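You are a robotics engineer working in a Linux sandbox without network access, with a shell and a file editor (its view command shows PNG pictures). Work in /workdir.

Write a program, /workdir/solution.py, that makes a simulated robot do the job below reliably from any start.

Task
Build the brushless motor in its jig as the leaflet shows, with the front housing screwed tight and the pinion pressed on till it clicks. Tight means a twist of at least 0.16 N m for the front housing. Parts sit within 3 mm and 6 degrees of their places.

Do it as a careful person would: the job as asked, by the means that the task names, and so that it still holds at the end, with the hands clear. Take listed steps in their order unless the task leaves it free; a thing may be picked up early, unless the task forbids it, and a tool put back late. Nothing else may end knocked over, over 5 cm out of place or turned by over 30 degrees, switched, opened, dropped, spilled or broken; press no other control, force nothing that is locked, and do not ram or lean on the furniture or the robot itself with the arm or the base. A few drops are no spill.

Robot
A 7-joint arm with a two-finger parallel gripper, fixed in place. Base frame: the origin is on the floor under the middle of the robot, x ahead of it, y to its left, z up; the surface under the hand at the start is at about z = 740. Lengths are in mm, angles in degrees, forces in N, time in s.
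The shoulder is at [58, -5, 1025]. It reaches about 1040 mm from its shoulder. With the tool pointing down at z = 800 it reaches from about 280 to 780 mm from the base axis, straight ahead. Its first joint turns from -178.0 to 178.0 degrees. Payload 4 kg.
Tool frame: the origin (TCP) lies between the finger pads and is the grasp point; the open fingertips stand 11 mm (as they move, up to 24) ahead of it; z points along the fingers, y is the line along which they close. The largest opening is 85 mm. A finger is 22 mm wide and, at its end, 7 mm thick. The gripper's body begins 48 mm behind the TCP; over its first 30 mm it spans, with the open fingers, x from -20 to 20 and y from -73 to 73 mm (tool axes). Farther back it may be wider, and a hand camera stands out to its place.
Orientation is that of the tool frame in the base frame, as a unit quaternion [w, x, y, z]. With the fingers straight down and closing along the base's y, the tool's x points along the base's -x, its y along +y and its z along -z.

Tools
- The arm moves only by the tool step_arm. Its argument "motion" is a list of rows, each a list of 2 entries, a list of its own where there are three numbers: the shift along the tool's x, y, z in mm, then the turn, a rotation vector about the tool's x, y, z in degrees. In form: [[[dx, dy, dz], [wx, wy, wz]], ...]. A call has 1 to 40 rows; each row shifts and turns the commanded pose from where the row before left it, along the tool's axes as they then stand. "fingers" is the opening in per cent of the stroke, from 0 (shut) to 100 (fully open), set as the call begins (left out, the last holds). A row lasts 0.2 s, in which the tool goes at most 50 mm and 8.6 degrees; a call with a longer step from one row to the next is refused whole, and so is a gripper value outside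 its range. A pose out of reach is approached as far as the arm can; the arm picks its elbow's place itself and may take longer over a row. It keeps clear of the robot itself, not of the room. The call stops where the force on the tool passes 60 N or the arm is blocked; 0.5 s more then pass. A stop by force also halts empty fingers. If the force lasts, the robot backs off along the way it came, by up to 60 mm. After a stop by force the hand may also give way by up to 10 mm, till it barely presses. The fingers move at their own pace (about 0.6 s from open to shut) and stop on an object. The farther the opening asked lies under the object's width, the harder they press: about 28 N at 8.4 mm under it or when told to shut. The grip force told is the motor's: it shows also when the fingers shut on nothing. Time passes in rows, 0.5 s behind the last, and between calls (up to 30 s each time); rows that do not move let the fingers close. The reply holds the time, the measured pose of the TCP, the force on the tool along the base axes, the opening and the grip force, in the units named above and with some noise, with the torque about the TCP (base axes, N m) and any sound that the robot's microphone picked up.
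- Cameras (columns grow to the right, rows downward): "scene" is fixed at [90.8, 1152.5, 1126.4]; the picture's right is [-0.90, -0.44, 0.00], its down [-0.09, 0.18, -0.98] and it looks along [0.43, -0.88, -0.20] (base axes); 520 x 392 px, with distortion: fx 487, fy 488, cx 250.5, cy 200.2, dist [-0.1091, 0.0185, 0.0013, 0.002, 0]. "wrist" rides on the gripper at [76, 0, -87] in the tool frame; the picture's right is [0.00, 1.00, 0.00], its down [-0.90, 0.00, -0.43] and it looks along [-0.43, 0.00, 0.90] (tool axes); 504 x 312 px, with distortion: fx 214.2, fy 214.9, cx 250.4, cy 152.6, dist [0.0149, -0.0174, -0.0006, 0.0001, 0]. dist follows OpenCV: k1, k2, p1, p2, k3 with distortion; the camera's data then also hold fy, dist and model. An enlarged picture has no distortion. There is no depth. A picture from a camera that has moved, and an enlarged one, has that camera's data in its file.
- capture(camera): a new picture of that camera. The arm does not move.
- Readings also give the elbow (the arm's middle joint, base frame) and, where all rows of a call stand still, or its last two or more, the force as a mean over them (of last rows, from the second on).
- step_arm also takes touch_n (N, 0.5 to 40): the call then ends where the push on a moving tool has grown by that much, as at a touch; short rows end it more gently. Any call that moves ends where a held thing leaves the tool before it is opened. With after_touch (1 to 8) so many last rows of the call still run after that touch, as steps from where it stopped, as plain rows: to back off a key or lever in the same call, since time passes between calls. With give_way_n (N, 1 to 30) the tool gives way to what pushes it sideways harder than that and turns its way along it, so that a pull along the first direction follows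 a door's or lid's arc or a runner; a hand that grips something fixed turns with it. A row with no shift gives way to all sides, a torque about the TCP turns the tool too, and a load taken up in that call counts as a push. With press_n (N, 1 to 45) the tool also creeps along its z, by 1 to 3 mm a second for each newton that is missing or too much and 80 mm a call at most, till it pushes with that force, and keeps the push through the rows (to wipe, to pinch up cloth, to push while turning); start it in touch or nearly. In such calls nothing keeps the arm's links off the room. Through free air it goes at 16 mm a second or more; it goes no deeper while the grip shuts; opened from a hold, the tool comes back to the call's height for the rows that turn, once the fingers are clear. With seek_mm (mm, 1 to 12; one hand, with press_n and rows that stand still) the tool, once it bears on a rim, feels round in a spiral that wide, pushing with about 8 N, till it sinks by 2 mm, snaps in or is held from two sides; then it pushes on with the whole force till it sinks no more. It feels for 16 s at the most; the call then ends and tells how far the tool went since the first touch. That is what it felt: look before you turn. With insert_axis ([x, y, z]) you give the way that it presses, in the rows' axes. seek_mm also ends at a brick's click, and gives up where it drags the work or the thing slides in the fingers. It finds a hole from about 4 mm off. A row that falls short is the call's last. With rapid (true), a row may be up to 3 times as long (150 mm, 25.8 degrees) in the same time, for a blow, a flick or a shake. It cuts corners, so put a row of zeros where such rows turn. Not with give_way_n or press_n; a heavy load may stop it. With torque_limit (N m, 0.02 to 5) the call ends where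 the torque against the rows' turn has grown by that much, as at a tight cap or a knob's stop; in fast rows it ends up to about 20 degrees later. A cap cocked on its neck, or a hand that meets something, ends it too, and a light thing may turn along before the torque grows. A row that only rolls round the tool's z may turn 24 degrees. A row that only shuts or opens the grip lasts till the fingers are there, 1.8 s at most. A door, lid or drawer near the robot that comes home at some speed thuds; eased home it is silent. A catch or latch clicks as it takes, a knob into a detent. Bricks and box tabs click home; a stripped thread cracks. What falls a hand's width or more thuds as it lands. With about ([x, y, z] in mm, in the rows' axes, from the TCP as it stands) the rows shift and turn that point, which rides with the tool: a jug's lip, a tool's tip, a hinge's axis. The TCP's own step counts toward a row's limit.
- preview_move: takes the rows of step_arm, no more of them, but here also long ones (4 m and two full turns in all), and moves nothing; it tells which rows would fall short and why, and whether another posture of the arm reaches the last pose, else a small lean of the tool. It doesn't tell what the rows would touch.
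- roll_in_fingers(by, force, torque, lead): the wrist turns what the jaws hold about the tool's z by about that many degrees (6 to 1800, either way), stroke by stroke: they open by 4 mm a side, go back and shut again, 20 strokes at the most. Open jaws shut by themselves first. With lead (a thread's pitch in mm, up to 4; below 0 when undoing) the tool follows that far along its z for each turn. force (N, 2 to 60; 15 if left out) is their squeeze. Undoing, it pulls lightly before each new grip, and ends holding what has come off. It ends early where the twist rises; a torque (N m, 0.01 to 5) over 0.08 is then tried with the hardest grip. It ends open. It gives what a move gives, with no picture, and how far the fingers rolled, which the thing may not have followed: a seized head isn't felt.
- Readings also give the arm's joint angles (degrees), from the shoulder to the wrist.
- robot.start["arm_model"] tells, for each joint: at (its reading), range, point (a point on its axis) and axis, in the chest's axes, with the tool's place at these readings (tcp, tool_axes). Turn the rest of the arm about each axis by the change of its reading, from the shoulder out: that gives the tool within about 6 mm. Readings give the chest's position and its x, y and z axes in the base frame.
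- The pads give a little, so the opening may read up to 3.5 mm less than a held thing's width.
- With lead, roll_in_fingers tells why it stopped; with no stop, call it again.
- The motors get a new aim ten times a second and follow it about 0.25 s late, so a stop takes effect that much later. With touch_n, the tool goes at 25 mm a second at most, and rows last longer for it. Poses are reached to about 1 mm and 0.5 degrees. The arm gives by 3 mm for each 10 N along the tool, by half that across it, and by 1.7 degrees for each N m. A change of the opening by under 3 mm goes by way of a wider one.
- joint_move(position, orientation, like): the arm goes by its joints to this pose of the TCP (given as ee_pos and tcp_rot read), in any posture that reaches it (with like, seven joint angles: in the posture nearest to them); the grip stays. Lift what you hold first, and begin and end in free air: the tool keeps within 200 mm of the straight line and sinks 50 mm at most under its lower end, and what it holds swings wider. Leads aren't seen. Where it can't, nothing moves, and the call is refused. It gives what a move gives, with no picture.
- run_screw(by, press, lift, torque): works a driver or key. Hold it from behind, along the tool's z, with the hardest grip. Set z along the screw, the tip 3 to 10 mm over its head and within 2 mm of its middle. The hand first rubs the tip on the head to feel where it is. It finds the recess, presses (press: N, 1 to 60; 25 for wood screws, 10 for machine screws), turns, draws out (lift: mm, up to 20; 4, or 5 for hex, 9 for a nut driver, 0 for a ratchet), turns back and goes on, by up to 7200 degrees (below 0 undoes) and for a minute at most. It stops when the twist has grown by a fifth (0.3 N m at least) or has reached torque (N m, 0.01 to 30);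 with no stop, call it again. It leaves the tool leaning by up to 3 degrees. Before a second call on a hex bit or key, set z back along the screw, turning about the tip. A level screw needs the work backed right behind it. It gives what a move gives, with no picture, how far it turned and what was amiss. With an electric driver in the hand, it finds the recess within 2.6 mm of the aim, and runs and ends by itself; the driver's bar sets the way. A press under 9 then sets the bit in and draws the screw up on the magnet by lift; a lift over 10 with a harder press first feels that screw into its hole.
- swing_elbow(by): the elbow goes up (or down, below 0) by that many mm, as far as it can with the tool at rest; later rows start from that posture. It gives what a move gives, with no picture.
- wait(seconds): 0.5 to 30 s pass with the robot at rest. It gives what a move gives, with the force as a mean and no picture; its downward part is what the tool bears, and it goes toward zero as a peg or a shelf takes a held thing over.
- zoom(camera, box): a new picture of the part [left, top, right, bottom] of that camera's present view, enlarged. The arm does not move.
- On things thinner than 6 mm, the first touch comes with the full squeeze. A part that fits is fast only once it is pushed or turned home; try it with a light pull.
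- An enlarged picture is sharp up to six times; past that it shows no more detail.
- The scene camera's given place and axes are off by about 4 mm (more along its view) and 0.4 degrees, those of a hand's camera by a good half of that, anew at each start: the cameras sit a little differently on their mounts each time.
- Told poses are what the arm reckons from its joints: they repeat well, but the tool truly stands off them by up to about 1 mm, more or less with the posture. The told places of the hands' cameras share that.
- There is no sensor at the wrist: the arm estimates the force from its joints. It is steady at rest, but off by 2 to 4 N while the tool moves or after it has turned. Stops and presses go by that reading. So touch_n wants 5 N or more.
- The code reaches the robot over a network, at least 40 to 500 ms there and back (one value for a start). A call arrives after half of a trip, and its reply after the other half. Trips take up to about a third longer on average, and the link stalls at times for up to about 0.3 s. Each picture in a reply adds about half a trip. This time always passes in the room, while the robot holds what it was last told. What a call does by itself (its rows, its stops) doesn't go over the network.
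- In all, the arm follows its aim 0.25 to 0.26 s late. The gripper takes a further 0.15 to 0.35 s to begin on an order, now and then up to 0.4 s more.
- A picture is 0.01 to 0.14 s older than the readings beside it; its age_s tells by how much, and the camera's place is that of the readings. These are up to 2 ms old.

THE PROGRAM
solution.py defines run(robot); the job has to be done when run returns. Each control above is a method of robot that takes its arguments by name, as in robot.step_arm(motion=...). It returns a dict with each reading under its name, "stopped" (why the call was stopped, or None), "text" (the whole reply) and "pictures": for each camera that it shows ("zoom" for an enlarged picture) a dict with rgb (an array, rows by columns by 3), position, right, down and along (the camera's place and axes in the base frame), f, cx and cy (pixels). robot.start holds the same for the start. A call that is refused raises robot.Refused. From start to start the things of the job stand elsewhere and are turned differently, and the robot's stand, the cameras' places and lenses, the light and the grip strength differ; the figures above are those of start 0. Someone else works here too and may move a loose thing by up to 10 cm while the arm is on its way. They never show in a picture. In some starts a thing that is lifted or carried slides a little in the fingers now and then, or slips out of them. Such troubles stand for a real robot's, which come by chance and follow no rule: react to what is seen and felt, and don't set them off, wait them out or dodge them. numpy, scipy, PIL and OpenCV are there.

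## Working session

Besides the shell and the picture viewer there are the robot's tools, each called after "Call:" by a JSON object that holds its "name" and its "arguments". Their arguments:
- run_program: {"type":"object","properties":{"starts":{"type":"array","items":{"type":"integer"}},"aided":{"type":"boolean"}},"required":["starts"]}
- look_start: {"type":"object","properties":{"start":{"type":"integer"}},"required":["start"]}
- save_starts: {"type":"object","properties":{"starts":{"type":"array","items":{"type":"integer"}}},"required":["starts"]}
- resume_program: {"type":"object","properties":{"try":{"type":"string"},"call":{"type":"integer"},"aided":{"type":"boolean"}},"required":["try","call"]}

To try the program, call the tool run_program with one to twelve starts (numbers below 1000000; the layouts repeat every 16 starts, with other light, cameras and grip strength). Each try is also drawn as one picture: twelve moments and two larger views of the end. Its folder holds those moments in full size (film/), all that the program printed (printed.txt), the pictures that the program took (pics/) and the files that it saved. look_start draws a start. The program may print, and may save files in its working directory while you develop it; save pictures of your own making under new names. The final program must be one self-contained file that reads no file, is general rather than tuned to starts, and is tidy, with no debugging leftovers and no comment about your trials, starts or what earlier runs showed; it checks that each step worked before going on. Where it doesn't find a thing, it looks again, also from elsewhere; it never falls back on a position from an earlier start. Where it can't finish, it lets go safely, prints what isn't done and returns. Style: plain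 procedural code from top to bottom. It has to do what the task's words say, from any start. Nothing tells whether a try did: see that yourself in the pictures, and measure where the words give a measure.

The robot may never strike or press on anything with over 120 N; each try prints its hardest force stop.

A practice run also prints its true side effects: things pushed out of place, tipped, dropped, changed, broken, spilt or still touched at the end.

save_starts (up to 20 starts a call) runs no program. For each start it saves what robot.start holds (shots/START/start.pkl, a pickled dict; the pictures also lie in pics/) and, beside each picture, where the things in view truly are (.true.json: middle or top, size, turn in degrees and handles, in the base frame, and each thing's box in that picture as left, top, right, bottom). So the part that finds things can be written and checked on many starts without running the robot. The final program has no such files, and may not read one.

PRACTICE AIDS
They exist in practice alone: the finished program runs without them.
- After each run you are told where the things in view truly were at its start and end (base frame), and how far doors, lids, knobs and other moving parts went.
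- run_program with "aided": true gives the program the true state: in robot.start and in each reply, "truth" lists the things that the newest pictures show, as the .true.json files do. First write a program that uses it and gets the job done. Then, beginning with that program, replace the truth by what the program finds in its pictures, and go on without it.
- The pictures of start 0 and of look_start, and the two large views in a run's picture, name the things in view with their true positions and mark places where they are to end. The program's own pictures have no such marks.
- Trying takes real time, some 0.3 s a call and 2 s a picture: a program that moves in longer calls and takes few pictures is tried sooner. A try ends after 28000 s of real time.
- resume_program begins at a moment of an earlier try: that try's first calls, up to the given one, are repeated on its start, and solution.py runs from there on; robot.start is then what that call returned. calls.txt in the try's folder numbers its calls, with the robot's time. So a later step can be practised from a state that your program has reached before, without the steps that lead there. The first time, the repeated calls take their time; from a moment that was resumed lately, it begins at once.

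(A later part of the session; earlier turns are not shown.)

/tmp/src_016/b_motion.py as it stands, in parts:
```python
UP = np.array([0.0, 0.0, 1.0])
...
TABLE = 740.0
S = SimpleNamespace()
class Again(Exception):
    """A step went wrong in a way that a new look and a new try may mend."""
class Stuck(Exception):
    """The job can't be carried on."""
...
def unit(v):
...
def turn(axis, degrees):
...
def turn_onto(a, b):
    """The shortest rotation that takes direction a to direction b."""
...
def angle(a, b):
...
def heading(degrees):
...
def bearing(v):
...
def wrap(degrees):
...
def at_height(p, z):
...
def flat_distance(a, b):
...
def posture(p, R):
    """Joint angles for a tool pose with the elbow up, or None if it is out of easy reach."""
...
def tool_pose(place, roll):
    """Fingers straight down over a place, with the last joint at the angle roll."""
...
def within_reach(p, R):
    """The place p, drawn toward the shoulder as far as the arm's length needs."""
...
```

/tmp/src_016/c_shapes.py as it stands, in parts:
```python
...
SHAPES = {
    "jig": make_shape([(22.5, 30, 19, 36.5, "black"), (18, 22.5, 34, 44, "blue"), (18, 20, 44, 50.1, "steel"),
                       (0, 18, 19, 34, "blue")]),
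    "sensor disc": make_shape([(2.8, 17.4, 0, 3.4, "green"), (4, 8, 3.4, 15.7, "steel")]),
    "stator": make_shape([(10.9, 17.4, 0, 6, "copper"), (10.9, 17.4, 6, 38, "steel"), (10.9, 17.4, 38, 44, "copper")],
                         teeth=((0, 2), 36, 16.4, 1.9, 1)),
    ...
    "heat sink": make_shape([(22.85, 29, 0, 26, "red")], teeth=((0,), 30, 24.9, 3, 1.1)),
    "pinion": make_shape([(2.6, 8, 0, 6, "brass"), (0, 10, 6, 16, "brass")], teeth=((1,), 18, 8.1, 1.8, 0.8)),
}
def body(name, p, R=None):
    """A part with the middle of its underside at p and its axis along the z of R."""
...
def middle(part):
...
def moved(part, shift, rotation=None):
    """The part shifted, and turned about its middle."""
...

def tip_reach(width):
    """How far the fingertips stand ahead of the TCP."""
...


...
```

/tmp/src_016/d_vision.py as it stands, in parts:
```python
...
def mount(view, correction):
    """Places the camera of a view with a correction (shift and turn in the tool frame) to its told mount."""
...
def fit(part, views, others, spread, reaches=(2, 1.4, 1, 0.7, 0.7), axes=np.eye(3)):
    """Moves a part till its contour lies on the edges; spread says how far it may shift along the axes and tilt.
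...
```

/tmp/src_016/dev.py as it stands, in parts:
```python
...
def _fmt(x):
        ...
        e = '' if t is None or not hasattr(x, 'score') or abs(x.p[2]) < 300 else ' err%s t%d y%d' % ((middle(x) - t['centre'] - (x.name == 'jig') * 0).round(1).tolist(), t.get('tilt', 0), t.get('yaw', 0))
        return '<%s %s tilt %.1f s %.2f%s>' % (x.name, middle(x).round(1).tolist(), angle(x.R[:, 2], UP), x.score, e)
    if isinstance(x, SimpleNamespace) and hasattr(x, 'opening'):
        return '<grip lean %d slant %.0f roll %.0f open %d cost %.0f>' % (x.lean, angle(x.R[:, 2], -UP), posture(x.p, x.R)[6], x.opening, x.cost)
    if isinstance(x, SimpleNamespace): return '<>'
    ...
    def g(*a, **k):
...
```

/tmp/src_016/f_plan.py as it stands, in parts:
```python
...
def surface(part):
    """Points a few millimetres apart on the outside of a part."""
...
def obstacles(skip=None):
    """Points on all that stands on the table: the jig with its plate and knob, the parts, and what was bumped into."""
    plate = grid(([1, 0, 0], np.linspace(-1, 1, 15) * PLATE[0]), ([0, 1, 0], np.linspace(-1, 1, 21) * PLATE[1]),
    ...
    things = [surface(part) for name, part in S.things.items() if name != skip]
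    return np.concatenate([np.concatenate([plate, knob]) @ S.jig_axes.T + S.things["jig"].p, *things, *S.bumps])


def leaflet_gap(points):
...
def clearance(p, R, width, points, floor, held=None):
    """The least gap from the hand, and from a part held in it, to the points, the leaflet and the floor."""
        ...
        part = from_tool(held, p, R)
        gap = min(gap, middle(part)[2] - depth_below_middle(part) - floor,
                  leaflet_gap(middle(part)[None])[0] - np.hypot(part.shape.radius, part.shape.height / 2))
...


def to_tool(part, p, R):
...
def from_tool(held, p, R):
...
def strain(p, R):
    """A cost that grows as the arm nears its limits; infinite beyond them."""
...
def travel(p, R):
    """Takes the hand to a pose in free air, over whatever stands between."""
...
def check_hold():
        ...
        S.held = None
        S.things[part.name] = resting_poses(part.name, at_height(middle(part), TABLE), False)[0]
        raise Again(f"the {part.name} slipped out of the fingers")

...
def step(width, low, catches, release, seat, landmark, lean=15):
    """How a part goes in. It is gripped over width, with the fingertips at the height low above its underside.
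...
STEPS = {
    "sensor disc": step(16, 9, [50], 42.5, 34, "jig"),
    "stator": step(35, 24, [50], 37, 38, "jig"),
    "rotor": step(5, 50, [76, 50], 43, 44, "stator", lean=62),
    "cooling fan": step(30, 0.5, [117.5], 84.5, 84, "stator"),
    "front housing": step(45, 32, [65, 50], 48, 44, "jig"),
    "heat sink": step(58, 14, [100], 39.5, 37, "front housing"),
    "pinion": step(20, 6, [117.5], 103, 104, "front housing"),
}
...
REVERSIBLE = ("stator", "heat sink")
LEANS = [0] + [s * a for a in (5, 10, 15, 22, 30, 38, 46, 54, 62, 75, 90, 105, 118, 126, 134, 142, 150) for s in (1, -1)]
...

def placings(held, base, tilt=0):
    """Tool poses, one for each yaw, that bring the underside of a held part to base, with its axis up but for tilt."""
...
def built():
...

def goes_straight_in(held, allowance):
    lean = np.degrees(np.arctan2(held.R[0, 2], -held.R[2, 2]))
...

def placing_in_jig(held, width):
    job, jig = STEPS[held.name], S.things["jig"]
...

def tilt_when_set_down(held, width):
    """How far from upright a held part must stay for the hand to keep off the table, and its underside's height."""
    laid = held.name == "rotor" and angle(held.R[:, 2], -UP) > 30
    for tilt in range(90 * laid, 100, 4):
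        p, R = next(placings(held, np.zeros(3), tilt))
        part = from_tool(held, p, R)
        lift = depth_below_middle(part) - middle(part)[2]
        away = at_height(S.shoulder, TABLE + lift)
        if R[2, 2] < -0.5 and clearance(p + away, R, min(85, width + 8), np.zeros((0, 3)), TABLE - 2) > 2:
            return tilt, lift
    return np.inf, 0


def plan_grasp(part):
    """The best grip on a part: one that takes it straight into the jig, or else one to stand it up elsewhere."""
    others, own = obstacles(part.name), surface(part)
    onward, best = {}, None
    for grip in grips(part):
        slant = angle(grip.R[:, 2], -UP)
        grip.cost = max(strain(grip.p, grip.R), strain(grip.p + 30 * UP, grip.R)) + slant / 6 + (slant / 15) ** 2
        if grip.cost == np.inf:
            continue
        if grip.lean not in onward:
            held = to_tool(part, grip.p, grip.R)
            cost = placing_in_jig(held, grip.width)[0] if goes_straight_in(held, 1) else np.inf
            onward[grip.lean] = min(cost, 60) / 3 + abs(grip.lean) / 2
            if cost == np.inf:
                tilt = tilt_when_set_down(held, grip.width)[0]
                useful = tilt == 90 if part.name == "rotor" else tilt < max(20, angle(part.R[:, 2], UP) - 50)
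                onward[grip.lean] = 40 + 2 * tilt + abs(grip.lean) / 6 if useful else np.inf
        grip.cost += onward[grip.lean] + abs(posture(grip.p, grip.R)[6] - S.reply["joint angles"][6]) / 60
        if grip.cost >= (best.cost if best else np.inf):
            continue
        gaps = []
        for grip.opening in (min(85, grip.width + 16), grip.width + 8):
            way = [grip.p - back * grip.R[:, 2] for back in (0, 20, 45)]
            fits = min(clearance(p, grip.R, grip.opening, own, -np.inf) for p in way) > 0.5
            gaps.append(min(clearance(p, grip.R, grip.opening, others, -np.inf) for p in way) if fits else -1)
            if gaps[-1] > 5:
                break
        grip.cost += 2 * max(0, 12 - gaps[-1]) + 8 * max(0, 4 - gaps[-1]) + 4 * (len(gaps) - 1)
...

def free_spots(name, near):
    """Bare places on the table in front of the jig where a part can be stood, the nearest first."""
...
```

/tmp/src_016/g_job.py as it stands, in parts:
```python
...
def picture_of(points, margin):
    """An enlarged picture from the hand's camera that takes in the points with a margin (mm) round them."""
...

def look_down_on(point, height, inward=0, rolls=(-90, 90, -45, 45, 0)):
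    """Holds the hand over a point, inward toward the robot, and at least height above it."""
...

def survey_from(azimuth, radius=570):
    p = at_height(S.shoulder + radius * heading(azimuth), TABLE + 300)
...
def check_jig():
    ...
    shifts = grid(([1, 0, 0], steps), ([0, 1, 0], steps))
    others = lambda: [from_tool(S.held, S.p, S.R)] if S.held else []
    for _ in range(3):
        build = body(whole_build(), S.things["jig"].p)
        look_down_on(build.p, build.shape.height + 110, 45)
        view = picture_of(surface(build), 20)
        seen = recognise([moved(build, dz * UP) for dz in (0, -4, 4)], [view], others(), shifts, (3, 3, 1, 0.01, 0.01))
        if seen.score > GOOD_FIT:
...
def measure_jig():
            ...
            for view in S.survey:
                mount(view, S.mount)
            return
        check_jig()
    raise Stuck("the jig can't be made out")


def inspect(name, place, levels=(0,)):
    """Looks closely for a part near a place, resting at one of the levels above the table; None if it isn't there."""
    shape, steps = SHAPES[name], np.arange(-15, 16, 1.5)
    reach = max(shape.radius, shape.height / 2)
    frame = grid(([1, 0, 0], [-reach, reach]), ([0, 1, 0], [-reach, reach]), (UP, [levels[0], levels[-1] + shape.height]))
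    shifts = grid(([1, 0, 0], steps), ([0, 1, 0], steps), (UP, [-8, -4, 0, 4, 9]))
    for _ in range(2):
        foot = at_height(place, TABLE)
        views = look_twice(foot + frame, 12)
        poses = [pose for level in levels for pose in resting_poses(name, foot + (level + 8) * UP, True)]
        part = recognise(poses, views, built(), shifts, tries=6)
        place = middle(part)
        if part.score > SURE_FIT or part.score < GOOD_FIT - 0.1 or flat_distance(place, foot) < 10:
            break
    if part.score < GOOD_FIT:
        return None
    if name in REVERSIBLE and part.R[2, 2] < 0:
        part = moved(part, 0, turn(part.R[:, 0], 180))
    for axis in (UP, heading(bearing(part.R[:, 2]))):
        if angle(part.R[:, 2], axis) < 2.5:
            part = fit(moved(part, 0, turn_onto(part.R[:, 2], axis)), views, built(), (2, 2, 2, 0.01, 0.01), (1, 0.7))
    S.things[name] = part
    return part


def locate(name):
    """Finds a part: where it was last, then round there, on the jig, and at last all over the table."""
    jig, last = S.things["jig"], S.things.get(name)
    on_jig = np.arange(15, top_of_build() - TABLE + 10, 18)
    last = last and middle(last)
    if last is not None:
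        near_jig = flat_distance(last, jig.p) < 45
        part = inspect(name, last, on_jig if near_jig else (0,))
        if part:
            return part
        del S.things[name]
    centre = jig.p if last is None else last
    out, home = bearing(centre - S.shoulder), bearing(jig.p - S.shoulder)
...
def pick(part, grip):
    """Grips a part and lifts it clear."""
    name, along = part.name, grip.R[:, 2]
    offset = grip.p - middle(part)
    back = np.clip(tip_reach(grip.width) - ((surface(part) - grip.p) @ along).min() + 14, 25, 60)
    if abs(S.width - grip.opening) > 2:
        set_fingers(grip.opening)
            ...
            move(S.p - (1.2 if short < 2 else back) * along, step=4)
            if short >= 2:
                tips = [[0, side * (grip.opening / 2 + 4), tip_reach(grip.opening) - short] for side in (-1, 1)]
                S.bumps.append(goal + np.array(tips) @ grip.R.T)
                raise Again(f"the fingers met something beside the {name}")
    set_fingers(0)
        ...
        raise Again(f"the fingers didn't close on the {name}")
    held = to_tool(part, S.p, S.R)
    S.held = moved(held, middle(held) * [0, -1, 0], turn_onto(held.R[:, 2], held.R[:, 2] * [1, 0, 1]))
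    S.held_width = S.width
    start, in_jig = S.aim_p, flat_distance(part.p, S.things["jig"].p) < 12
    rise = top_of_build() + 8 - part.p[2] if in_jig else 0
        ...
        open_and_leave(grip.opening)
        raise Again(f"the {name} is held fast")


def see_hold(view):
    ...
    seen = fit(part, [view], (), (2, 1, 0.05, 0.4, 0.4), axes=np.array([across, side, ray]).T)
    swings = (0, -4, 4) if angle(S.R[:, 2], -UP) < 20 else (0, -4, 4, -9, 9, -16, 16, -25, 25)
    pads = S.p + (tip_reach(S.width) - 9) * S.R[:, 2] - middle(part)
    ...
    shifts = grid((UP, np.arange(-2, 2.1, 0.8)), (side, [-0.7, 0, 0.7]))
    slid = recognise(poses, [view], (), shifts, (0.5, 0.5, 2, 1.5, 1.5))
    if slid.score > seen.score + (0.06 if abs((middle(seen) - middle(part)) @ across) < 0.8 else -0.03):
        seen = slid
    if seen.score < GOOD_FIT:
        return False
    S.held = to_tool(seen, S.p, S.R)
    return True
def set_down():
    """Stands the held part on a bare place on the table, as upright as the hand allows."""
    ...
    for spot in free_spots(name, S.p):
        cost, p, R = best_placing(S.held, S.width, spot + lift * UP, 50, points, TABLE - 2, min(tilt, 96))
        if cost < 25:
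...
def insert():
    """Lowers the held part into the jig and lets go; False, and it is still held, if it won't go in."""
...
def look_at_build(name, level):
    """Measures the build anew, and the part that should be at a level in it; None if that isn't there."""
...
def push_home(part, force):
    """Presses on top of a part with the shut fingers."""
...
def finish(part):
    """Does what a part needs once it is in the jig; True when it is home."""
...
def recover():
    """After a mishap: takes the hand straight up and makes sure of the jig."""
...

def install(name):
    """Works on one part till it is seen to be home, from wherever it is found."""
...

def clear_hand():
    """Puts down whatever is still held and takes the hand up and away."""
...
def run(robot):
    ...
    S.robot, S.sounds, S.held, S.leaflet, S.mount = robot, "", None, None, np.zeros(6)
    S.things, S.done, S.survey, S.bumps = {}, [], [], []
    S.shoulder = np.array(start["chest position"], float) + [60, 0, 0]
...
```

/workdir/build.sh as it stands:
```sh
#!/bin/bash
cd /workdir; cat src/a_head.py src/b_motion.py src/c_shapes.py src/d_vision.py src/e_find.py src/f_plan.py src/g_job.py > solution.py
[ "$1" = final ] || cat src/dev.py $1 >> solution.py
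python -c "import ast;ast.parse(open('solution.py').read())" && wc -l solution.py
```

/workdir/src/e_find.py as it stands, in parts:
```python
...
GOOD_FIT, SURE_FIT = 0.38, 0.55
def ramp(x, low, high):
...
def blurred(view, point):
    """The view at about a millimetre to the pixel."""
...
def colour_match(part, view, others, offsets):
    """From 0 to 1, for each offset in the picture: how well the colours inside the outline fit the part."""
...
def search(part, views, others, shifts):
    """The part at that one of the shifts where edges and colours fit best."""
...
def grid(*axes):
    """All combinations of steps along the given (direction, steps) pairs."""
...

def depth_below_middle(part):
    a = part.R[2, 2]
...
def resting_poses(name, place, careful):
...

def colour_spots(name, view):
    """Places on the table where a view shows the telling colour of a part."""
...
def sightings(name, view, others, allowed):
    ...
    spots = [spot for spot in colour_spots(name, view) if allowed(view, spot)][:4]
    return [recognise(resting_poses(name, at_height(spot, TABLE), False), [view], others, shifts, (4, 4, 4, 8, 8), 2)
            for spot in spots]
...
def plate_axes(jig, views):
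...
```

```bash
cd /workdir && python - <<'E'
def sub(path, old, new, count=1):
    s=open(path).read(); assert old in s, (path, old[:60]); open(path,'w').write(s.replace(old,new,count))
def between(path, a, b, new):
    s=open(path).read(); i=s.index(a); j=s.index(b,i) if b else len(s); open(path,'w').write(s[:i]+new+s[j:])

sub('src/c_shapes.py','(2.6, 8, 0, 6, "brass")','(2.6, 7.7, 0, 6, "brass")')
sub('src/c_shapes.py','''def tip_reach(width):''','''def end_for_end(part):
    return moved(part, 0, turn(np.cross(part.R[:, 2], UP) if is_lying(part) else part.R[:, 0], 180))


def is_lying(part):
    return abs(part.R[2, 2]) < 0.7


def underside(part):
    """The height of a part's lowest point."""
    a = part.R[2, 2]
    return part.p[2] + min(a * z - r * np.sqrt(max(0, 1 - a * a)) for _, r, *ends in part.shape.rings for z in ends)


def tip_reach(width):''')
sub('src/c_shapes.py','turn(np.cross(part.R[:, 2], UP) if is_lying(part) else part.R[:, 0], 180)','turn(part.R[:, 0], 180)')

between('src/e_find.py','def depth_below_middle','def colour_spots','''def resting_poses(name, place, care=0):
    """Ways in which a loose part may lie on a surface at a place; with more care, odder ways too."""
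    tilts = [(0, 1)]
    if name != "build":
        tilts += [(180, 1), (128 if name == "sensor disc" else 90, 36 if name == "rotor" else 24 if care else 12)]
    tilts += [(17, 8), (163, 8)] * (care > 0) + [(tilt, 16) for tilt in (35, 54, 72, 90, 108, 126, 145)] * (care > 1)
    parts = [body(name, place, turn(heading(a), tilt)) for tilt, count in tilts for a in np.arange(0, 360, 360 / count)]
    return [moved(part, place - at_height(middle(part), underside(part))) for part in parts]


def recognise(poses, views, others, shifts, spread=(6, 6, 6, 12, 12), tries=4):
    """The best fit to the views among the poses and shifts; its score says how good it is."""
    rough = [blurred(view, middle(poses[0])) for view in views]
    ranked = sorted((search(pose, rough, others, shifts) for pose in poses), key=lambda part: -part.score)
    fits = []
    for part in ranked[:tries]:
        sure = fits and max(done.score for done in fits) > SURE_FIT + 0.1
        if fits and part.score < (0.85 if sure else 0.6) * ranked[0].score or sure and len(fits) > 5:
            break
        part = fit(part, rough, others, spread, (3.5, 2.5, 1.8))
        if rough[0] is not views[0]:
            part = fit(part, views, others, spread)
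        colour = np.mean([colour_match(part, view, others, np.zeros((1, 2)))[0] for view in rough])
        part.score *= 0.4 + 0.6 * ramp(colour, 0.05, 0.5)
        fits.append(part)
    return max(fits, key=lambda part: part.score)


''')
sub('src/e_find.py','resting_poses(name, at_height(spot, TABLE), False)','resting_poses(name, at_height(spot, TABLE))')

# ---- planner
sub('src/f_plan.py','''    """Points on all that stands on the table: the jig with its plate and knob, the parts, and what was bumped into."""''','''    """Points on all that stands on the table: the jig with its plate and knob, the parts and the boards."""''')
sub('src/f_plan.py','*things, *S.bumps])','*things, S.boards])')
sub('src/f_plan.py','middle(part)[2] - depth_below_middle(part) - floor,','underside(part) - floor,')
sub('src/f_plan.py','at_height(middle(part), TABLE), False)[0]','at_height(middle(part), TABLE))[0]')
sub('src/f_plan.py','"pinion": step(20, 6,','"pinion": step(20, 2.5,')
between('src/f_plan.py','LEANS = ','def placings(','''LEANS = [0] + [side * a for a in (5, 10, 15, 22, 30, 38, 46, 54, 62, 75, 90, 105, 118, 126, 134, 142, 150, 160, 172)
               for side in (1, -1)]


def level_across(part):
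    """A level direction square to a part's axis."""
    axis = part.R[:, 2]
    level = unit(np.cross(UP, axis if angle(axis, UP) % 177 > 3 else part.p - S.shoulder))
    return unit(level - axis * (level @ axis))


def widest_height(shape):
    return shape.rings[shape.rings[:, 1] == shape.radius, 2:].mean()


def side_grips(part):
    """Grips that close on the sides of a part; lean is the angle between the fingers and its axis."""
    axis, job, floor = part.R[:, 2], STEPS[part.name], underside(part)
    for y in (turn(axis, yaw) @ level_across(part) for yaw in range(0, 360, 15)):
        for lean in LEANS if abs(y[2]) < (0.05 if is_lying(part) else 0.4) else ():
            z = turn(y, lean) @ -axis
            if z[2] > -0.5:
                continue
            R, cos, sin = np.array([np.cross(y, z), y, z]).T, abs(z @ axis), abs(np.sin(np.radians(lean)))
            width, height = job.width, job.low + 9 * cos + 11 * sin
            if abs(lean) > 90:
                width, height = 2 * part.shape.radius, min(widest_height(part.shape), 16)
            pad = part.p + height * axis
            back = max(0, floor + 1.2 - (pad[2] + 9 * z[2] - 11 * abs(R[2, 0]) - (width / 2 + 7) * abs(y[2]))) / -z[2]
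            if back < 6 + 18 * sin * cos:
                yield SimpleNamespace(p=pad + z * (9 - back - tip_reach(width)), R=R, width=width, cost=0)


def pinches(part):
    """Grips from straight above on the sides or ends of a lying part; as they close they turn it square."""
    axis, shape = part.R[:, 2], part.shape
    for yaw, shallow in itertools.product(range(0, 360, 15), (0, 1)):
        y, askew, ends = turn(UP, yaw) @ level_across(part), min(yaw % 90, -yaw % 90), 45 < yaw % 180 < 135
        if abs(axis[2]) < 0.4 and askew < 45 and not (ends and part.name == "rotor"):
            width = shape.height if ends else 2 * shape.radius
            centre = part.p + axis * (shape.height / 2 if ends else widest_height(shape))
            tips = centre[2] + (shape.radius - (20, 9)[shallow] if ends else (-9, -2)[shallow])
            yield SimpleNamespace(p=at_height(centre, max(tips, underside(part) + 1.2) + tip_reach(width)), width=width,
                                  R=np.array([np.cross(y, -UP), y, -UP]).T, cost=10 * (ends + shallow) + askew / 2)


def grips(part):
    """All grips on a part; where the fingers point nearly down, also a little to either side of its middle."""
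    for grip in itertools.chain(side_grips(part), pinches(part)):
        yield grip
        for aside in (-6, 6) if grip.R[2, 2] < -0.95 else ():
            yield SimpleNamespace(p=grip.p + aside * at_height(grip.R[:, 0], 0), R=grip.R, width=grip.width,
                                  cost=grip.cost + 25)


def gripped(part, p, R):
    """How a part lies in the tool's frame once the fingers have closed on it."""
    held = to_tool(part, p, R)
    axis = held.R[:, 2]
    return moved(held, middle(held) * [0, -1, 0], turn_onto(axis, axis * ([0, 1, 0] if abs(axis[1]) > 0.7 else [1, 0, 1])))


''')
between('src/f_plan.py','def goes_straight_in','def placing_in_jig','''def lean_of(held):
    return np.copysign(angle(held.R[:, 2], -UP), held.R[0, 2])


def goes_straight_in(held, allowance):
    return -STEPS[held.name].lean - allowance < lean_of(held) < 15 + allowance


''')
between('src/f_plan.py','def tilt_when_set_down','def free_spots','''def tilt_when_set_down(held, width):
    """How far from upright a held part must stay for the hand to keep off the table, and its underside's height.

    A tall part that would topple from there is laid flat.
    """
    tall, laid = held.shape.height > held.shape.radius, held.name == "rotor" and abs(lean_of(held)) > 30
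    for tilt in [*range(0, 0 if laid else 25 if tall else 90, 4), *range(90, 181, 6)]:
        p, R = next(placings(held, np.zeros(3), tilt))
        lift = -underside(from_tool(held, p, R))
        away = at_height(S.shoulder, TABLE + lift)
        if R[2, 2] < -0.5 and clearance(p + away, R, min(85, width + 8), np.zeros((0, 3)), TABLE - 2) > 2:
            return tilt, lift
    return 180, held.shape.height


def cost_of_hold(held, width):
    """Least for a hold that takes the part straight into the jig, else by how upright it lets it be put down."""
    cost = placing_in_jig(held, width)[0] if goes_straight_in(held, 1) else np.inf
    if cost < np.inf:
        return min(cost, 60) / 3 + abs(lean_of(held)) / 2
    return 40 + 2 * tilt_when_set_down(held, width)[0] + abs(lean_of(held)) / 6


def plan_grasp(part):
    """The best grip on a part, by the arm's posture, the hold it gives, the room round it and what failed before."""
    others, own = obstacles(part.name), surface(part)
    others = others[others[:, 2] > underside(part) + 4]
    holds, options, best = {}, [], None
    for grip in grips(part):
        slant = angle(grip.R[:, 2], -UP)
        grip.cost += max(strain(grip.p, grip.R), strain(grip.p + 30 * UP, grip.R)) + slant / 6 + (slant / 15) ** 2
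        if grip.cost < np.inf:
            held = gripped(part, grip.p, grip.R)
            kind = round(lean_of(held)), grip.width
            if kind not in holds:
                holds[kind] = cost_of_hold(held, grip.width)
            grip.cost += holds[kind] + abs(posture(grip.p, grip.R)[6] - S.reply["joint angles"][6]) / 60
            grip.cost += sum(120 * (np.linalg.norm(grip.p - old.p) < 20 and abs(grip.R.T @ old.R).diagonal().min() > 0.9)
                             for old in S.failed)
            options.append(grip)
    for grip in sorted(options, key=lambda grip: grip.cost):
        if best and grip.cost > best.cost:
            break
        way = [grip.p - back * grip.R[:, 2] for back in (0, 20, 45)]
        for spare, extra in ((16, 0), (8, 4), (26, 4)):
            opening = min(85, grip.width + spare)
            if min(clearance(p, grip.R, opening, own, -np.inf) for p in way) > 0.5:
                gap = min(clearance(p, grip.R, opening, others, -np.inf) for p in way)
                cost = grip.cost + extra + 2 * max(0, 12 - gap) + 10 * max(0, 4 - gap)
                if gap > 0.5 and (best is None or cost < best.cost):
                    best = SimpleNamespace(p=grip.p, R=grip.R, width=grip.width, opening=opening, cost=cost)
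    return best


''')

# ---- job
between('src/g_job.py','def look_down_on','def survey_from','''def look_down_on(point, height, shift=np.zeros(3), rolls=(-90, 90, -45, 45, 0)):
    """Holds the hand at least height above a point, and shifted from it as far as there is room."""
    points, now = obstacles(), S.reply["joint angles"][6]
    out = heading(bearing(point - S.shoulder))
    options = []
    for rise, roll, share in itertools.product((0, 25, 50, 80, 120), rolls, (1, 0.6, 0)):
        R = tool_pose(point, roll)
        p = within_reach(point + (height + rise) * UP - 10 * R[:, 0] + 15 * out, R) - 15 * out
        p = within_reach(p + share * shift + 15 * out, R) - 15 * out
        short = max(0, 16 - clearance(p, R, S.width, points, TABLE + 12, S.held))
        options.append((strain(p, R) + 5 * short + rise / 6 + abs(roll - now) / 45 + 30 * (1 - share), p, R))
    travel(*min(options, key=lambda option: option[0])[1:])


def inward(point, distance):
    return -distance * heading(bearing(point - S.shoulder))


def look_twice(points, margin, way=None):
    """Two pictures of the points from places a hand's width apart, or from far to both ends of a way."""
    top = at_height(points.mean(0), points[:, 2].max())
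    shifts, rolls, views = [0 * UP, inward(top, 85)], (-90, 90, -45, 45, 0), []
    if way is not None:
        shifts, rolls = [110 * way, -110 * way], [wrap(bearing(way) - bearing(top - S.shoulder) + a) for a in (-90, 90)]
    for shift in sorted(shifts, key=lambda shift: flat_distance(top + shift, S.p)):
        look_down_on(top, max(60, TABLE + 130 - top[2]), shift, rolls)
        views.append(picture_of(points, margin))
    return views


''')
sub('src/g_job.py','look_down_on(build.p, build.shape.height + 110, 45)','look_down_on(build.p, build.shape.height + 110, inward(build.p, 45))')
sub('src/g_job.py','''    others = lambda: [from_tool(S.held, S.p, S.R)] if S.held else []
''','')
sub('src/g_job.py','''        seen = recognise([moved(build, dz * UP) for dz in (0, -4, 4)], [view], others(), shifts,''','''        others = [from_tool(S.held, S.p, S.R)] if S.held else []
        seen = recognise([moved(build, dz * UP) for dz in (0, -4, 4)], [view], others, shifts,''')
sub('src/g_job.py','''                mount(view, S.mount)
            return
''','''                mount(view, S.mount)
            S.boards = board_points(S.things["jig"], S.jig_axes, S.survey)
            return
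''')
between('src/g_job.py','def inspect(','def locate(','''def inspect(name, place, levels=(0,)):
    """Looks closely for a part near a place, resting at one of the levels above the table; None if it isn't there."""
    shape, steps = SHAPES[name], np.arange(-15, 16, 1.5)
    reach = max(shape.radius, shape.height / 2)
    frame = grid(([1, 0, 0], [-reach, reach]), ([0, 1, 0], [-reach, reach]), (UP, [levels[0], levels[-1] + shape.height]))
    shifts = grid(([1, 0, 0], steps), ([0, 1, 0], steps), (UP, [-8, -4, 0, 4, 9]))

    def best(views, place, levels, care):
        poses = [pose for level in levels for pose in resting_poses(name, at_height(place, TABLE + level + 8), care)]
        return recognise(poses, views, built(), shifts, tries=40)

    for _ in range(2):
        views = look_twice(at_height(place, TABLE) + frame, 12)
        part = best(views, place, levels, 1)
        if GOOD_FIT - 0.18 < part.score < SURE_FIT:
            odd = best(views, middle(part), [max(0, underside(part) - TABLE - 8)], 2)
            part = max(part, odd, key=lambda part: part.score)
        off_centre, place = flat_distance(middle(part), place) > 10, middle(part)
        if part.score > SURE_FIT or part.score < GOOD_FIT - 0.1 or not off_centre:
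            break
    if part.score > GOOD_FIT - 0.05 and is_lying(part):
        views = look_twice(surface(part), 8, heading(bearing(part.R[:, 2])))
        near = grid(*[(axis, [-1.5, 0, 1.5]) for axis in np.eye(3)])
        part = max((recognise([pose], views, built(), near) for pose in (part, end_for_end(part))), key=lambda p: p.score)
    if part.score < GOOD_FIT:
        return None
    if name in REVERSIBLE and part.R[2, 2] < 0:
        part = end_for_end(part)
    for axis in (UP, -UP, heading(bearing(part.R[:, 2]))):
        if angle(part.R[:, 2], axis) < 2.5:
            part = fit(moved(part, 0, turn_onto(part.R[:, 2], axis)), views, built(), (2, 2, 2, 0.01, 0.01), (1, 0.7))
    S.things[name] = moved(part, max(0, TABLE - 0.5 - underside(part)) * UP)
    S.things[name].score = part.score
    return S.things[name]


''')
sub('src/g_job.py','''            if short >= 2:
                tips = [[0, side * (grip.opening / 2 + 4), tip_reach(grip.opening) - short] for side in (-1, 1)]
                S.bumps.append(goal + np.array(tips) @ grip.R.T)
                raise''','''            if short >= 2:
                raise''')
sub('src/g_job.py','''    held = to_tool(part, S.p, S.R)
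    S.held = moved(held, middle(held) * [0, -1, 0], turn_onto(held.R[:, 2], held.R[:, 2] * [1, 0, 1]))
    S.held_width = S.width
''','''    S.held, S.held_width = gripped(part, S.p, S.R), S.width
''')
sub('src/g_job.py','''    offset = grip.p - middle(part)
''','''    offset = grip.p - middle(part)
    S.failed.append(grip)
''')
sub('src/g_job.py','''        raise Again(f"the {name} is held fast")
''','''        raise Again(f"the {name} is held fast")
    S.failed.pop()
''')
sub('src/g_job.py','swings = (0, -4, 4) if angle','swings = (0,) if angle')
sub('src/g_job.py','''    slid = recognise(poses, [view], (), shifts, (0.5, 0.5, 2, 1.5, 1.5))
    if slid.score > seen.score + (0.06 if abs((middle(seen) - middle(part)) @ across) < 0.8 else -0.03):
        seen = slid
    if seen.score < GOOD_FIT:
        return False
''','''    slid = recognise(poses, [view], (), shifts, (0.5, 0.5, 2, 1, 1))
    unmoved = abs((middle(seen) - middle(part)) @ across) < 0.8
    if slid.score > seen.score + (0.08 if unmoved else -0.03):
        seen, unmoved = slid, False
    if seen.score < GOOD_FIT - 0.1 * unmoved:
        return False
''')
sub('src/g_job.py','TABLE - 2, min(tilt, 96))','TABLE - 2, tilt)')
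between('src/g_job.py','def install(','def clear_hand','''def take(part):
    """Picks a part up; where there is no grip on it, makes room by picking up its neighbour or eases it into the jig."""
    grip = plan_grasp(part)
    if grip is not None:
        return pick(part, grip)
    if flat_distance(middle(part), S.things["jig"].p) < 8:
        return push_home(part, 8)
    loose = [thing for name, thing in S.things.items() if name not in ("jig", part.name, *S.done)]
    for neighbour in sorted(loose, key=lambda thing: flat_distance(middle(thing), middle(part)))[:1]:
        if flat_distance(middle(neighbour), middle(part)) < 90:
            neighbour = locate(neighbour.name)
            grip = plan_grasp(neighbour)
            if grip is not None:
                return pick(neighbour, grip)
    raise Again(f"there is no way to grip the {part.name}")


def install(name):
    """Works on one part till it is seen to be home, from wherever it is found."""
    job, part, troubled = STEPS[name], None, False
    S.sounds, S.failed = "", []
    for _ in range(20):
        try:
            if troubled:
                recover()
            troubled = False
            if S.held is None:
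                part = part or locate(name)
                if finish(part):
                    return
                take(S.things[name])
            if S.held is None or S.held.name == name and insert():
                part = look_at_build(name, job.release + 1 if name == "front housing" else job.seat)
            else:
                set_down()
                part = None
        except Again as trouble:
            print(f"{trouble}; looking again")
            part, troubled = None, True
    raise Stuck(f"the {name} doesn't go into its place")


''')
sub('src/g_job.py','S.things, S.done, S.survey, S.bumps = {}, [], [], []','S.things, S.done, S.survey, S.boards = {}, [], [], np.zeros((0, 3))')
sub('src/dev.py',"'<grip lean %d slant %.0f roll %.0f open %d cost %.0f>' % (x.lean, ","'<grip w %d slant %.0f roll %.0f open %d cost %.0f>' % (x.width, ")
sub('src/dev.py',"'<%s %s tilt %.1f s %.2f%s>' % (x.name, middle(x).round(1).tolist(), angle(x.R[:, 2], UP), x.score, e)","'<%s %s tilt %.1f b%.0f s %.2f%s>' % (x.name, middle(x).round(1).tolist(), angle(x.R[:, 2], UP), bearing(x.R[:, 2]), x.score, e)")
E
grep -n "depth_below_middle\|bumps\|\.lean\|\.floor" src/*.py; ./build.sh
```

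```text
src/f_plan.py:234:    return -STEPS[held.name].lean - allowance < lean_of(held) < 15 + allowance
1645 solution.py
```

```bash
cd /workdir && cat > /tmp/p1.py <<'E'
exec(open('/workdir/vlib.py').read())
def setup(d):
    L=load(d); T=truths(d); S.survey=[vw(e) for e in L if e['tag']=='survey'][1:]; S.failed=[]; S.reply={'joint angles':[0,0,0,0,0,0,-90]}; S.held=None
    jig=from_truth(T['jig']); S.jig_axes=plate_axes(jig,S.survey); S.leaflet=leaflet_foot(jig,S.jig_axes,S.survey); S.boards=board_points(jig,S.jig_axes,S.survey)
    S.things={'jig':jig}; S.done=[]
    return L,T,jig
def desc(part,g):
    if g is None: return 'NONE'
    h=gripped(part,g.p,g.R); s='%d/%.0f w%d o%d c%.0f'%(lean_of(h),angle(g.R[:,2],-UP),g.width,g.opening-g.width,g.cost)
    if not goes_straight_in(h,1): s+=' T%d'%tilt_when_set_down(h,g.width)[0]
    return s
if __name__=='__main__':
  k=int(sys.argv[1])
  for d in RUNS[k::2]:
    L,T,jig=setup(d); t=time.time(); out=[]
    st=np.arange(-14,15,1.4); sh=grid(([1,0,0],st),([0,1,0],st),(UP,[-8,-4,0,4,9]))
    for n in STEPS:
        S.things[n]=from_truth(T[n])
        if T[n]['tilt']>1: S.things[n]=recognise(resting_poses(n,at_height(T[n]['centre'],748),1),[vw(e) for e in L if nm(e['tag'])==n],(),sh)
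    for n in STEPS:
        out.append(n.split()[-1][:4]+' '+desc(S.things[n],plan_grasp(S.things[n]))); S.things[n]=body(n,jig.p+STEPS[n].seat*UP); S.done.append(n)
    print(d[-3:],' | '.join(out),'%.0fs'%(time.time()-t),flush=True)
E
(OMP_NUM_THREADS=1 python /tmp/p1.py 0 > /tmp/o0 2>&1 &) ; OMP_NUM_THREADS=1 python /tmp/p1.py 1; sleep 8; cat /tmp/o0
```

```text
101 disc 0/0 w16 o16 c4 | stat 0/0 w35 o16 c0 | roto 5/5 w5 o16 c5 | fan 0/0 w30 o16 c2 | hous 0/0 w45 o16 c1 | sink 0/0 w58 o16 c4 | pini 0/0 w20 o16 c2 8s
103 disc 0/0 w16 o16 c3 | stat 0/0 w35 o16 c0 | roto 0/0 w5 o16 c0 | fan 0/0 w30 o16 c2 | hous 0/0 w45 o16 c1 | sink 0/0 w58 o16 c4 | pini 0/0 w20 o16 c2 9s
105 disc 0/0 w16 o16 c3 | stat 0/0 w35 o16 c2 | roto 0/0 w5 o16 c0 | fan 0/0 w30 o16 c2 | hous 0/0 w45 o16 c1 | sink 10/10 w58 o16 c11 | pini 0/0 w20 o16 c2 8s
107 disc 0/0 w16 o16 c3 | stat 0/0 w35 o16 c0 | roto 0/0 w5 o16 c0 | fan 0/0 w30 o16 c2 | hous 0/0 w45 o16 c1 | sink 0/0 w58 o16 c3 | pini 0/0 w20 o16 c2 8s
109 disc 0/0 w16 o16 c7 | stat 0/0 w35 o16 c0 | roto 0/0 w5 o16 c0 | fan 0/0 w30 o16 c2 | hous 0/0 w45 o16 c1 | sink 0/0 w58 o16 c4 | pini 5/5 w20 o16 c8 7s
111 disc 0/0 w16 o16 c3 | stat 0/0 w35 o16 c0 | roto 0/0 w5 o16 c0 | fan 0/0 w30 o16 c2 | hous 0/0 w45 o16 c1 | sink 0/0 w58 o16 c3 | pini 0/0 w20 o16 c2 8s
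113 disc 0/0 w16 o16 c3 | stat 0/0 w35 o16 c0 | roto 0/0 w5 o16 c0 | fan 0/0 w30 o16 c2 | hous 0/0 w45 o16 c1 | sink 5/5 w58 o16 c7 | pini 0/0 w20 o16 c2 9s
115 disc 0/0 w16 o16 c3 | stat 0/0 w35 o16 c0 | roto -90/0 w19 o16 c237 T90 | fan 0/0 w30 o16 c2 | hous 0/0 w45 o16 c1 | sink 0/0 w58 o16 c3 | pini 0/0 w20 o16 c2 10s
100 disc 0/0 w16 o16 c3 | stat 15/15 w35 o16 c12 | roto 0/0 w5 o16 c0 | fan 0/0 w30 o16 c2 | hous 0/0 w45 o16 c1 | sink 0/0 w58 o16 c3 | pini 0/0 w20 o16 c2 7s
102 disc 15/13 w16 o16 c16 | stat 0/0 w35 o16 c0 | roto 0/0 w5 o16 c0 | fan 0/0 w30 o16 c2 | hous 0/0 w45 o16 c1 | sink 0/0 w58 o16 c3 | pini 0/0 w20 o16 c2 9s
104 disc 0/0 w16 o16 c5 | stat 0/0 w35 o16 c0 | roto 10/10 w5 o16 c8 | fan 0/0 w30 o16 c2 | hous 0/0 w45 o16 c1 | sink 0/0 w58 o16 c3 | pini 0/0 w20 o16 c2 8s
106 disc 22/11 w16 o16 c55 T0 | stat 0/0 w35 o16 c0 | roto 0/0 w5 o16 c0 | fan 0/0 w30 o16 c2 | hous 75/15 w45 o16 c96 T16 | sink 0/0 w58 o16 c3 | pini 0/0 w20 o16 c2 9s
108 disc 0/0 w16 o16 c3 | stat 0/0 w35 o16 c0 | roto 0/0 w5 o16 c0 | fan 0/0 w30 o16 c2 | hous 0/0 w45 o16 c1 | sink 134/41 w58 o26 c234 T76 | pini 0/0 w20 o16 c2 9s
110 disc 0/0 w16 o16 c3 | stat 0/0 w35 o16 c0 | roto 0/0 w5 o16 c0 | fan 0/0 w30 o16 c2 | hous 0/0 w45 o16 c1 | sink 0/0 w58 o16 c3 | pini 0/0 w20 o16 c2 8s
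112 disc 5/5 w16 o16 c11 | stat 0/0 w35 o16 c1 | roto 0/0 w5 o16 c0 | fan 0/0 w30 o16 c2 | hous 0/0 w45 o16 c1 | sink 0/0 w58 o16 c3 | pini 0/0 w20 o16 c2 10s
114 disc 0/0 w16 o16 c6 | stat 30/30 w35 o16 c55 T0 | roto 0/0 w5 o16 c0 | fan 0/0 w30 o16 c2 | hous 0/0 w45 o16 c1 | sink 0/0 w58 o16 c5 | pini 0/0 w20 o16 c2 8s
```

```bash
cd /workdir && cat > /tmp/p2.py <<'E'
__name__='x'
exec(open('/tmp/p1.py').read())
from scipy.spatial import cKDTree
k=int(sys.argv[1]); rng=np.random.default_rng(k)
names=list(STEPS)
for d in RUNS[k::2][:4]:
    L,T,jig=setup(d)
    for n in names:
        S.done=names[:names.index(n)]; S.things={'jig':jig,**{m:body(m,jig.p+STEPS[m].seat*UP) for m in S.done}}
        O=obstacles(); out=[]; t=time.time()
        for trial in range(5):
            for _ in range(3000):
                onplate=trial==4
                place=jig.p+S.jig_axes@[rng.uniform(-90,190),rng.uniform(-130,130),19*onplate]
                P=resting_poses(n,place,1); tilt=rng.choice([0,90,90,90,180]) if n!='rotor' else 90
                P=[p for p in P if abs(angle(p.R[:,2],UP)-(128 if tilt==90 and n=='sensor disc' else tilt))<1]; part=P[rng.integers(len(P))]
                if n in REVERSIBLE and tilt==180: part=end_for_end(part)
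                loc=abs((place-jig.p)@S.jig_axes)
                if onplate and (loc[0]>48 or loc[1]>68): continue
                if not onplate and loc[0]<50 and loc[1]<70: continue
                if np.hypot(*(S.boards-place)[:,:2].T).min()<5 or flat_distance(place,jig.p)<30: continue
                Q=surface(part); B=np.concatenate([O[O[:,2]>place[2]+3]]+[O[(O[:,2]-dz>place[2])]-dz*UP for dz in (4,8,12,16)])
                gap=min(cKDTree(B).query(Q)[0].min()-2,leaflet_gap(Q).min())
                if 1<gap<4: break
            S.things[n]=part; g=plan_grasp(part)
            out.append('%s%d:%s'%('P' if onplate else 'L' if leaflet_gap(Q).min()<5 else '',tilt,desc(part,g)))
        print(d[-3:],n[-4:],' | '.join(out),'%.0fs'%(time.time()-t),flush=True)
E
(OMP_NUM_THREADS=1 python /tmp/p2.py 0 > /tmp/o0 2>&1 &) ; OMP_NUM_THREADS=1 python /tmp/p2.py 1; sleep 15; echo; grep -c NONE /tmp/o0; grep NONE /tmp/o0
```

```text
101 disc 90:NONE | 180:142/38 w34 o16 c256 T84 | L0:15/15 w16 o16 c16 | 180:142/38 w34 o26 c286 T84 | P0:-9/10 w16 o8 c34 8s
101 ator 90:62/28 w35 o26 c120 T4 | 90:75/15 w35 o16 c90 T16 | L90:118/28 w34 o8 c267 T90 | 90:89/0 w44 o16 c245 T90 | P0:0/0 w35 o16 c2 4s
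101 otor 90:-90/0 w5 o16 c237 T90 | 90:89/0 w5 o16 c244 T90 | L90:-54/36 w5 o16 c42 | 90:-89/0 w19 o16 c237 T90 | P90:NONE 4s
101  fan 90:90/0 w30 o26 c191 T52 | 180:142/38 w30 o16 c247 T84 | 90:90/0 w30 o16 c152 T36 | L90:90/0 w9 o16 c413 T40 | P90:90/0 w30 o26 c152 T52 6s
101 sing 90:62/28 w45 o16 c76 T4 | 90:75/15 w45 o16 c100 T16 | 90:62/28 w45 o26 c90 T4 | 180:141/38 w45 o16 c257 T90 | P180:141/38 w45 o16 c263 T90 4s
101 sink 0:0/0 w58 o16 c3 | 90:62/28 w58 o16 c69 T4 | 0:-5/5 w58 o16 c8 | 90:89/0 w26 o16 c129 T32 | P180:-4/5 w58 o16 c7 12s
101 nion 90:75/15 w20 o8 c155 T16 | L0:14/15 w20 o26 c44 | L90:90/0 w16 o8 c324 T90 | 90:-90/0 w16 o26 c306 T90 | P90:-90/0 w16 o26 c294 T90 11s
103 disc L90:NONE | 180:142/38 w34 o26 c257 T84 | L90:NONE | 0:0/0 w16 o16 c14 | P90:NONE 7s
103 ator 90:53/36 w35 o16 c65 T0 | 0:0/0 w35 o16 c2 | 90:-53/36 w35 o8 c115 T0 | 90:89/0 w44 o16 c249 T90 | P90:90/0 w34 o26 c257 T90 5s
103 otor 90:-75/15 w5 o8 c257 T90 | L90:105/15 w19 o16 c242 T90 | 90:-62/28 w5 o16 c102 | 90:-62/28 w5 o16 c44 | P90:-134/44 w19 o8 c314 T90 3s
103  fan 180:142/38 w30 o16 c265 T84 | 90:90/0 w30 o26 c138 T32 | 90:-90/0 w9 o16 c223 T40 | 90:90/0 w30 o16 c140 T36 | P90:90/0 w30 o16 c162 T36 5s
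103 sing 0:0/0 w45 o16 c1 | 180:142/38 w45 o16 c259 T90 | 90:75/15 w45 o16 c98 T16 | 90:90/0 w45 o26 c243 T90 | P90:90/0 w56 o16 c246 T90 4s
103 sink 90:75/15 w58 o16 c96 T16 | 90:75/15 w58 o26 c109 T16 | 90:90/0 w26 o16 c130 T32 | 90:54/36 w58 o16 c64 T0 | P180:0/0 w58 o16 c6 7s
103 nion 180:142/38 w20 o16 c257 T90 | 90:62/28 w20 o8 c86 T4 | 90:90/0 w16 o26 c274 T90 | L90:-46/44 w20 o16 c78 T0 | P0:-4/5 w20 o16 c18 12s
105 disc 90:105/23 w34 o26 c217 T52 | L90:NONE | 90:126/2 w34 o26 c243 T68 | 90:NONE | P90:-118/10 w34 o8 c271 T76 3s
105 ator 0:0/0 w35 o16 c0 | 90:90/0 w44 o16 c248 T90 | L90:-53/36 w35 o8 c82 T0 | L90:-54/36 w35 o16 c63 T0 | P90:75/15 w35 o8 c105 T16 3s
105 otor 90:-62/28 w5 o8 c99 | 90:89/0 w19 o26 c298 T90 | 90:-90/0 w19 o16 c250 T90 | 90:-90/0 w19 o26 c290 T90 | P90:90/0 w19 o26 c270 T90 8s
105  fan L180:142/38 w30 o16 c263 T84 | L90:89/0 w9 o16 c199 T40 | L90:90/0 w9 o16 c202 T40 | 90:-90/0 w9 o16 c193 T52 | P90:89/0 w9 o26 c210 T40 6s
105 sing 90:-105/15 w45 o16 c241 T90 | 180:142/38 w45 o16 c257 T90 | 180:142/38 w45 o16 c257 T90 | 180:142/38 w45 o16 c257 T90 | P90:90/0 w56 o16 c246 T90 5s
105 sink 90:75/15 w58 o16 c111 T16 | L90:-90/0 w58 o16 c157 T44 | 0:0/0 w58 o16 c6 | L90:-75/15 w58 o16 c106 T24 | P0:0/0 w58 o16 c5 7s
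105 nion 90:54/36 w20 o8 c80 T0 | 90:90/0 w16 o26 c274 T90 | 180:142/38 w20 o8 c323 T90 | 90:90/0 w16 o16 c256 T90 | P90:90/0 w16 o26 c279 T90 18s
107 disc L180:142/38 w34 o26 c298 T84 | 90:105/23 w34 o8 c212 T52 | 180:150/30 w34 o16 c281 T96 | 90:NONE | P90:105/23 w34 o16 c178 T52 4s
107 ator L0:15/15 w35 o16 c12 | L90:NONE | 0:0/0 w35 o16 c0 | 0:0/0 w35 o16 c0 | P90:-90/0 w44 o16 c273 T90 6s
107 otor 90:-62/28 w5 o16 c113 | 90:90/0 w19 o8 c244 T90 | 90:-62/28 w5 o26 c71 | 90:-62/28 w5 o26 c57 | P90:-90/0 w19 o8 c239 T90 5s
107  fan 90:90/0 w30 o16 c156 T36 | 90:62/28 w30 o16 c143 T8 | L90:NONE | 90:53/36 w30 o26 c130 T0 | P90:-90/0 w30 o16 c172 T52 4s
107 sing 90:89/0 w56 o16 c245 T90 | L90:-54/36 w45 o16 c69 T0 | L180:142/38 w45 o16 c258 T90 | 0:0/0 w45 o16 c1 | P180:142/38 w45 o16 c259 T90 4s
107 sink 90:75/15 w58 o16 c90 T16 | L90:105/15 w58 o16 c159 T48 | 90:62/28 w58 o16 c76 T4 | 0:0/0 w58 o16 c10 | P180:0/0 w58 o16 c7 11s
107 nion 90:90/0 w20 o16 c530 T90 | 90:90/0 w16 o26 c274 T90 | 0:9/10 w20 o16 c66 | 90:-89/0 w20 o16 c551 T90 | P90:-89/0 w20 o26 c565 T90 50s

5
100 disc 90:NONE | 0:0/0 w16 o16 c14 | 180:142/38 w34 o16 c245 T84 | 180:160/20 w34 o16 c291 T102 | P90:105/23 w34 o8 c223 T52 7s
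100 nion 90:-90/0 w16 o26 c265 T90 | 90:89/0 w16 o26 c268 T90 | L180:142/38 w20 o16 c288 T90 | 90:-90/0 w20 o16 c545 T90 | P0:NONE 46s
102 disc 0:0/0 w16 o16 c13 | 90:NONE | 0:0/0 w16 o16 c7 | L180:150/30 w34 o26 c327 T96 | P90:NONE 7s
104 disc 180:142/38 w34 o16 c256 T84 | 0:0/0 w16 o16 c17 | 90:126/2 w34 o26 c245 T68 | 90:126/2 w34 o16 c201 T68 | P90:NONE 7s
104 otor 90:-89/0 w5 o16 c236 T90 | 90:90/0 w5 o16 c238 T90 | 90:75/15 w5 o8 c260 T90 | 90:-62/28 w5 o16 c58 | P90:NONE 6s
```

```bash
cd /workdir && sed -i 's/if abs(axis\[2\]) < 0.4 and askew < 45/if is_lying(part) and askew < 45/' src/f_plan.py && cat > /tmp/p3.py <<'E'
__name__='x'
exec(open('/tmp/p1.py').read())
d=[r for r in RUNS if r.endswith('107')][0]
L,T,jig=setup(d)
for a in (0,30,45,90,200):
    ax=heading(a); part=body('pinion',np.array([520,20,750.])-8*ax,turn_onto(UP,ax)); S.things['pinion']=part
    seen={}
    for g in grips(part):
        h=gripped(part,g.p,g.R); k=(round(lean_of(h)),g.width)
        if abs(k[0])==90: seen.setdefault(k,[]).append(tilt_when_set_down(h,g.width)[0])
    print(a,{k:{t:v.count(t) for t in set(v)} for k,v in seen.items()})
E
OMP_NUM_THREADS=1 python /tmp/p3.py
```

```text
0 {(-90, 20): {90: 33}, (90, 20): {90: 33}, (-90, 16): {90: 30}, (90, 16): {90: 30}}
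30 {(-90, 20): {90: 33}, (90, 20): {90: 33}, (-90, 16): {90: 30}, (90, 16): {90: 30}}
45 {(-90, 20): {90: 33}, (90, 20): {90: 33}, (90, 16): {90: 36}, (-90, 16): {90: 24}}
90 {(-90, 20): {90: 33}, (90, 20): {90: 33}, (-90, 16): {90: 30}, (90, 16): {90: 30}}
200 {(-90, 20): {90: 33}, (90, 20): {90: 33}, (90, 16): {90: 36}, (-90, 16): {90: 24}}
```

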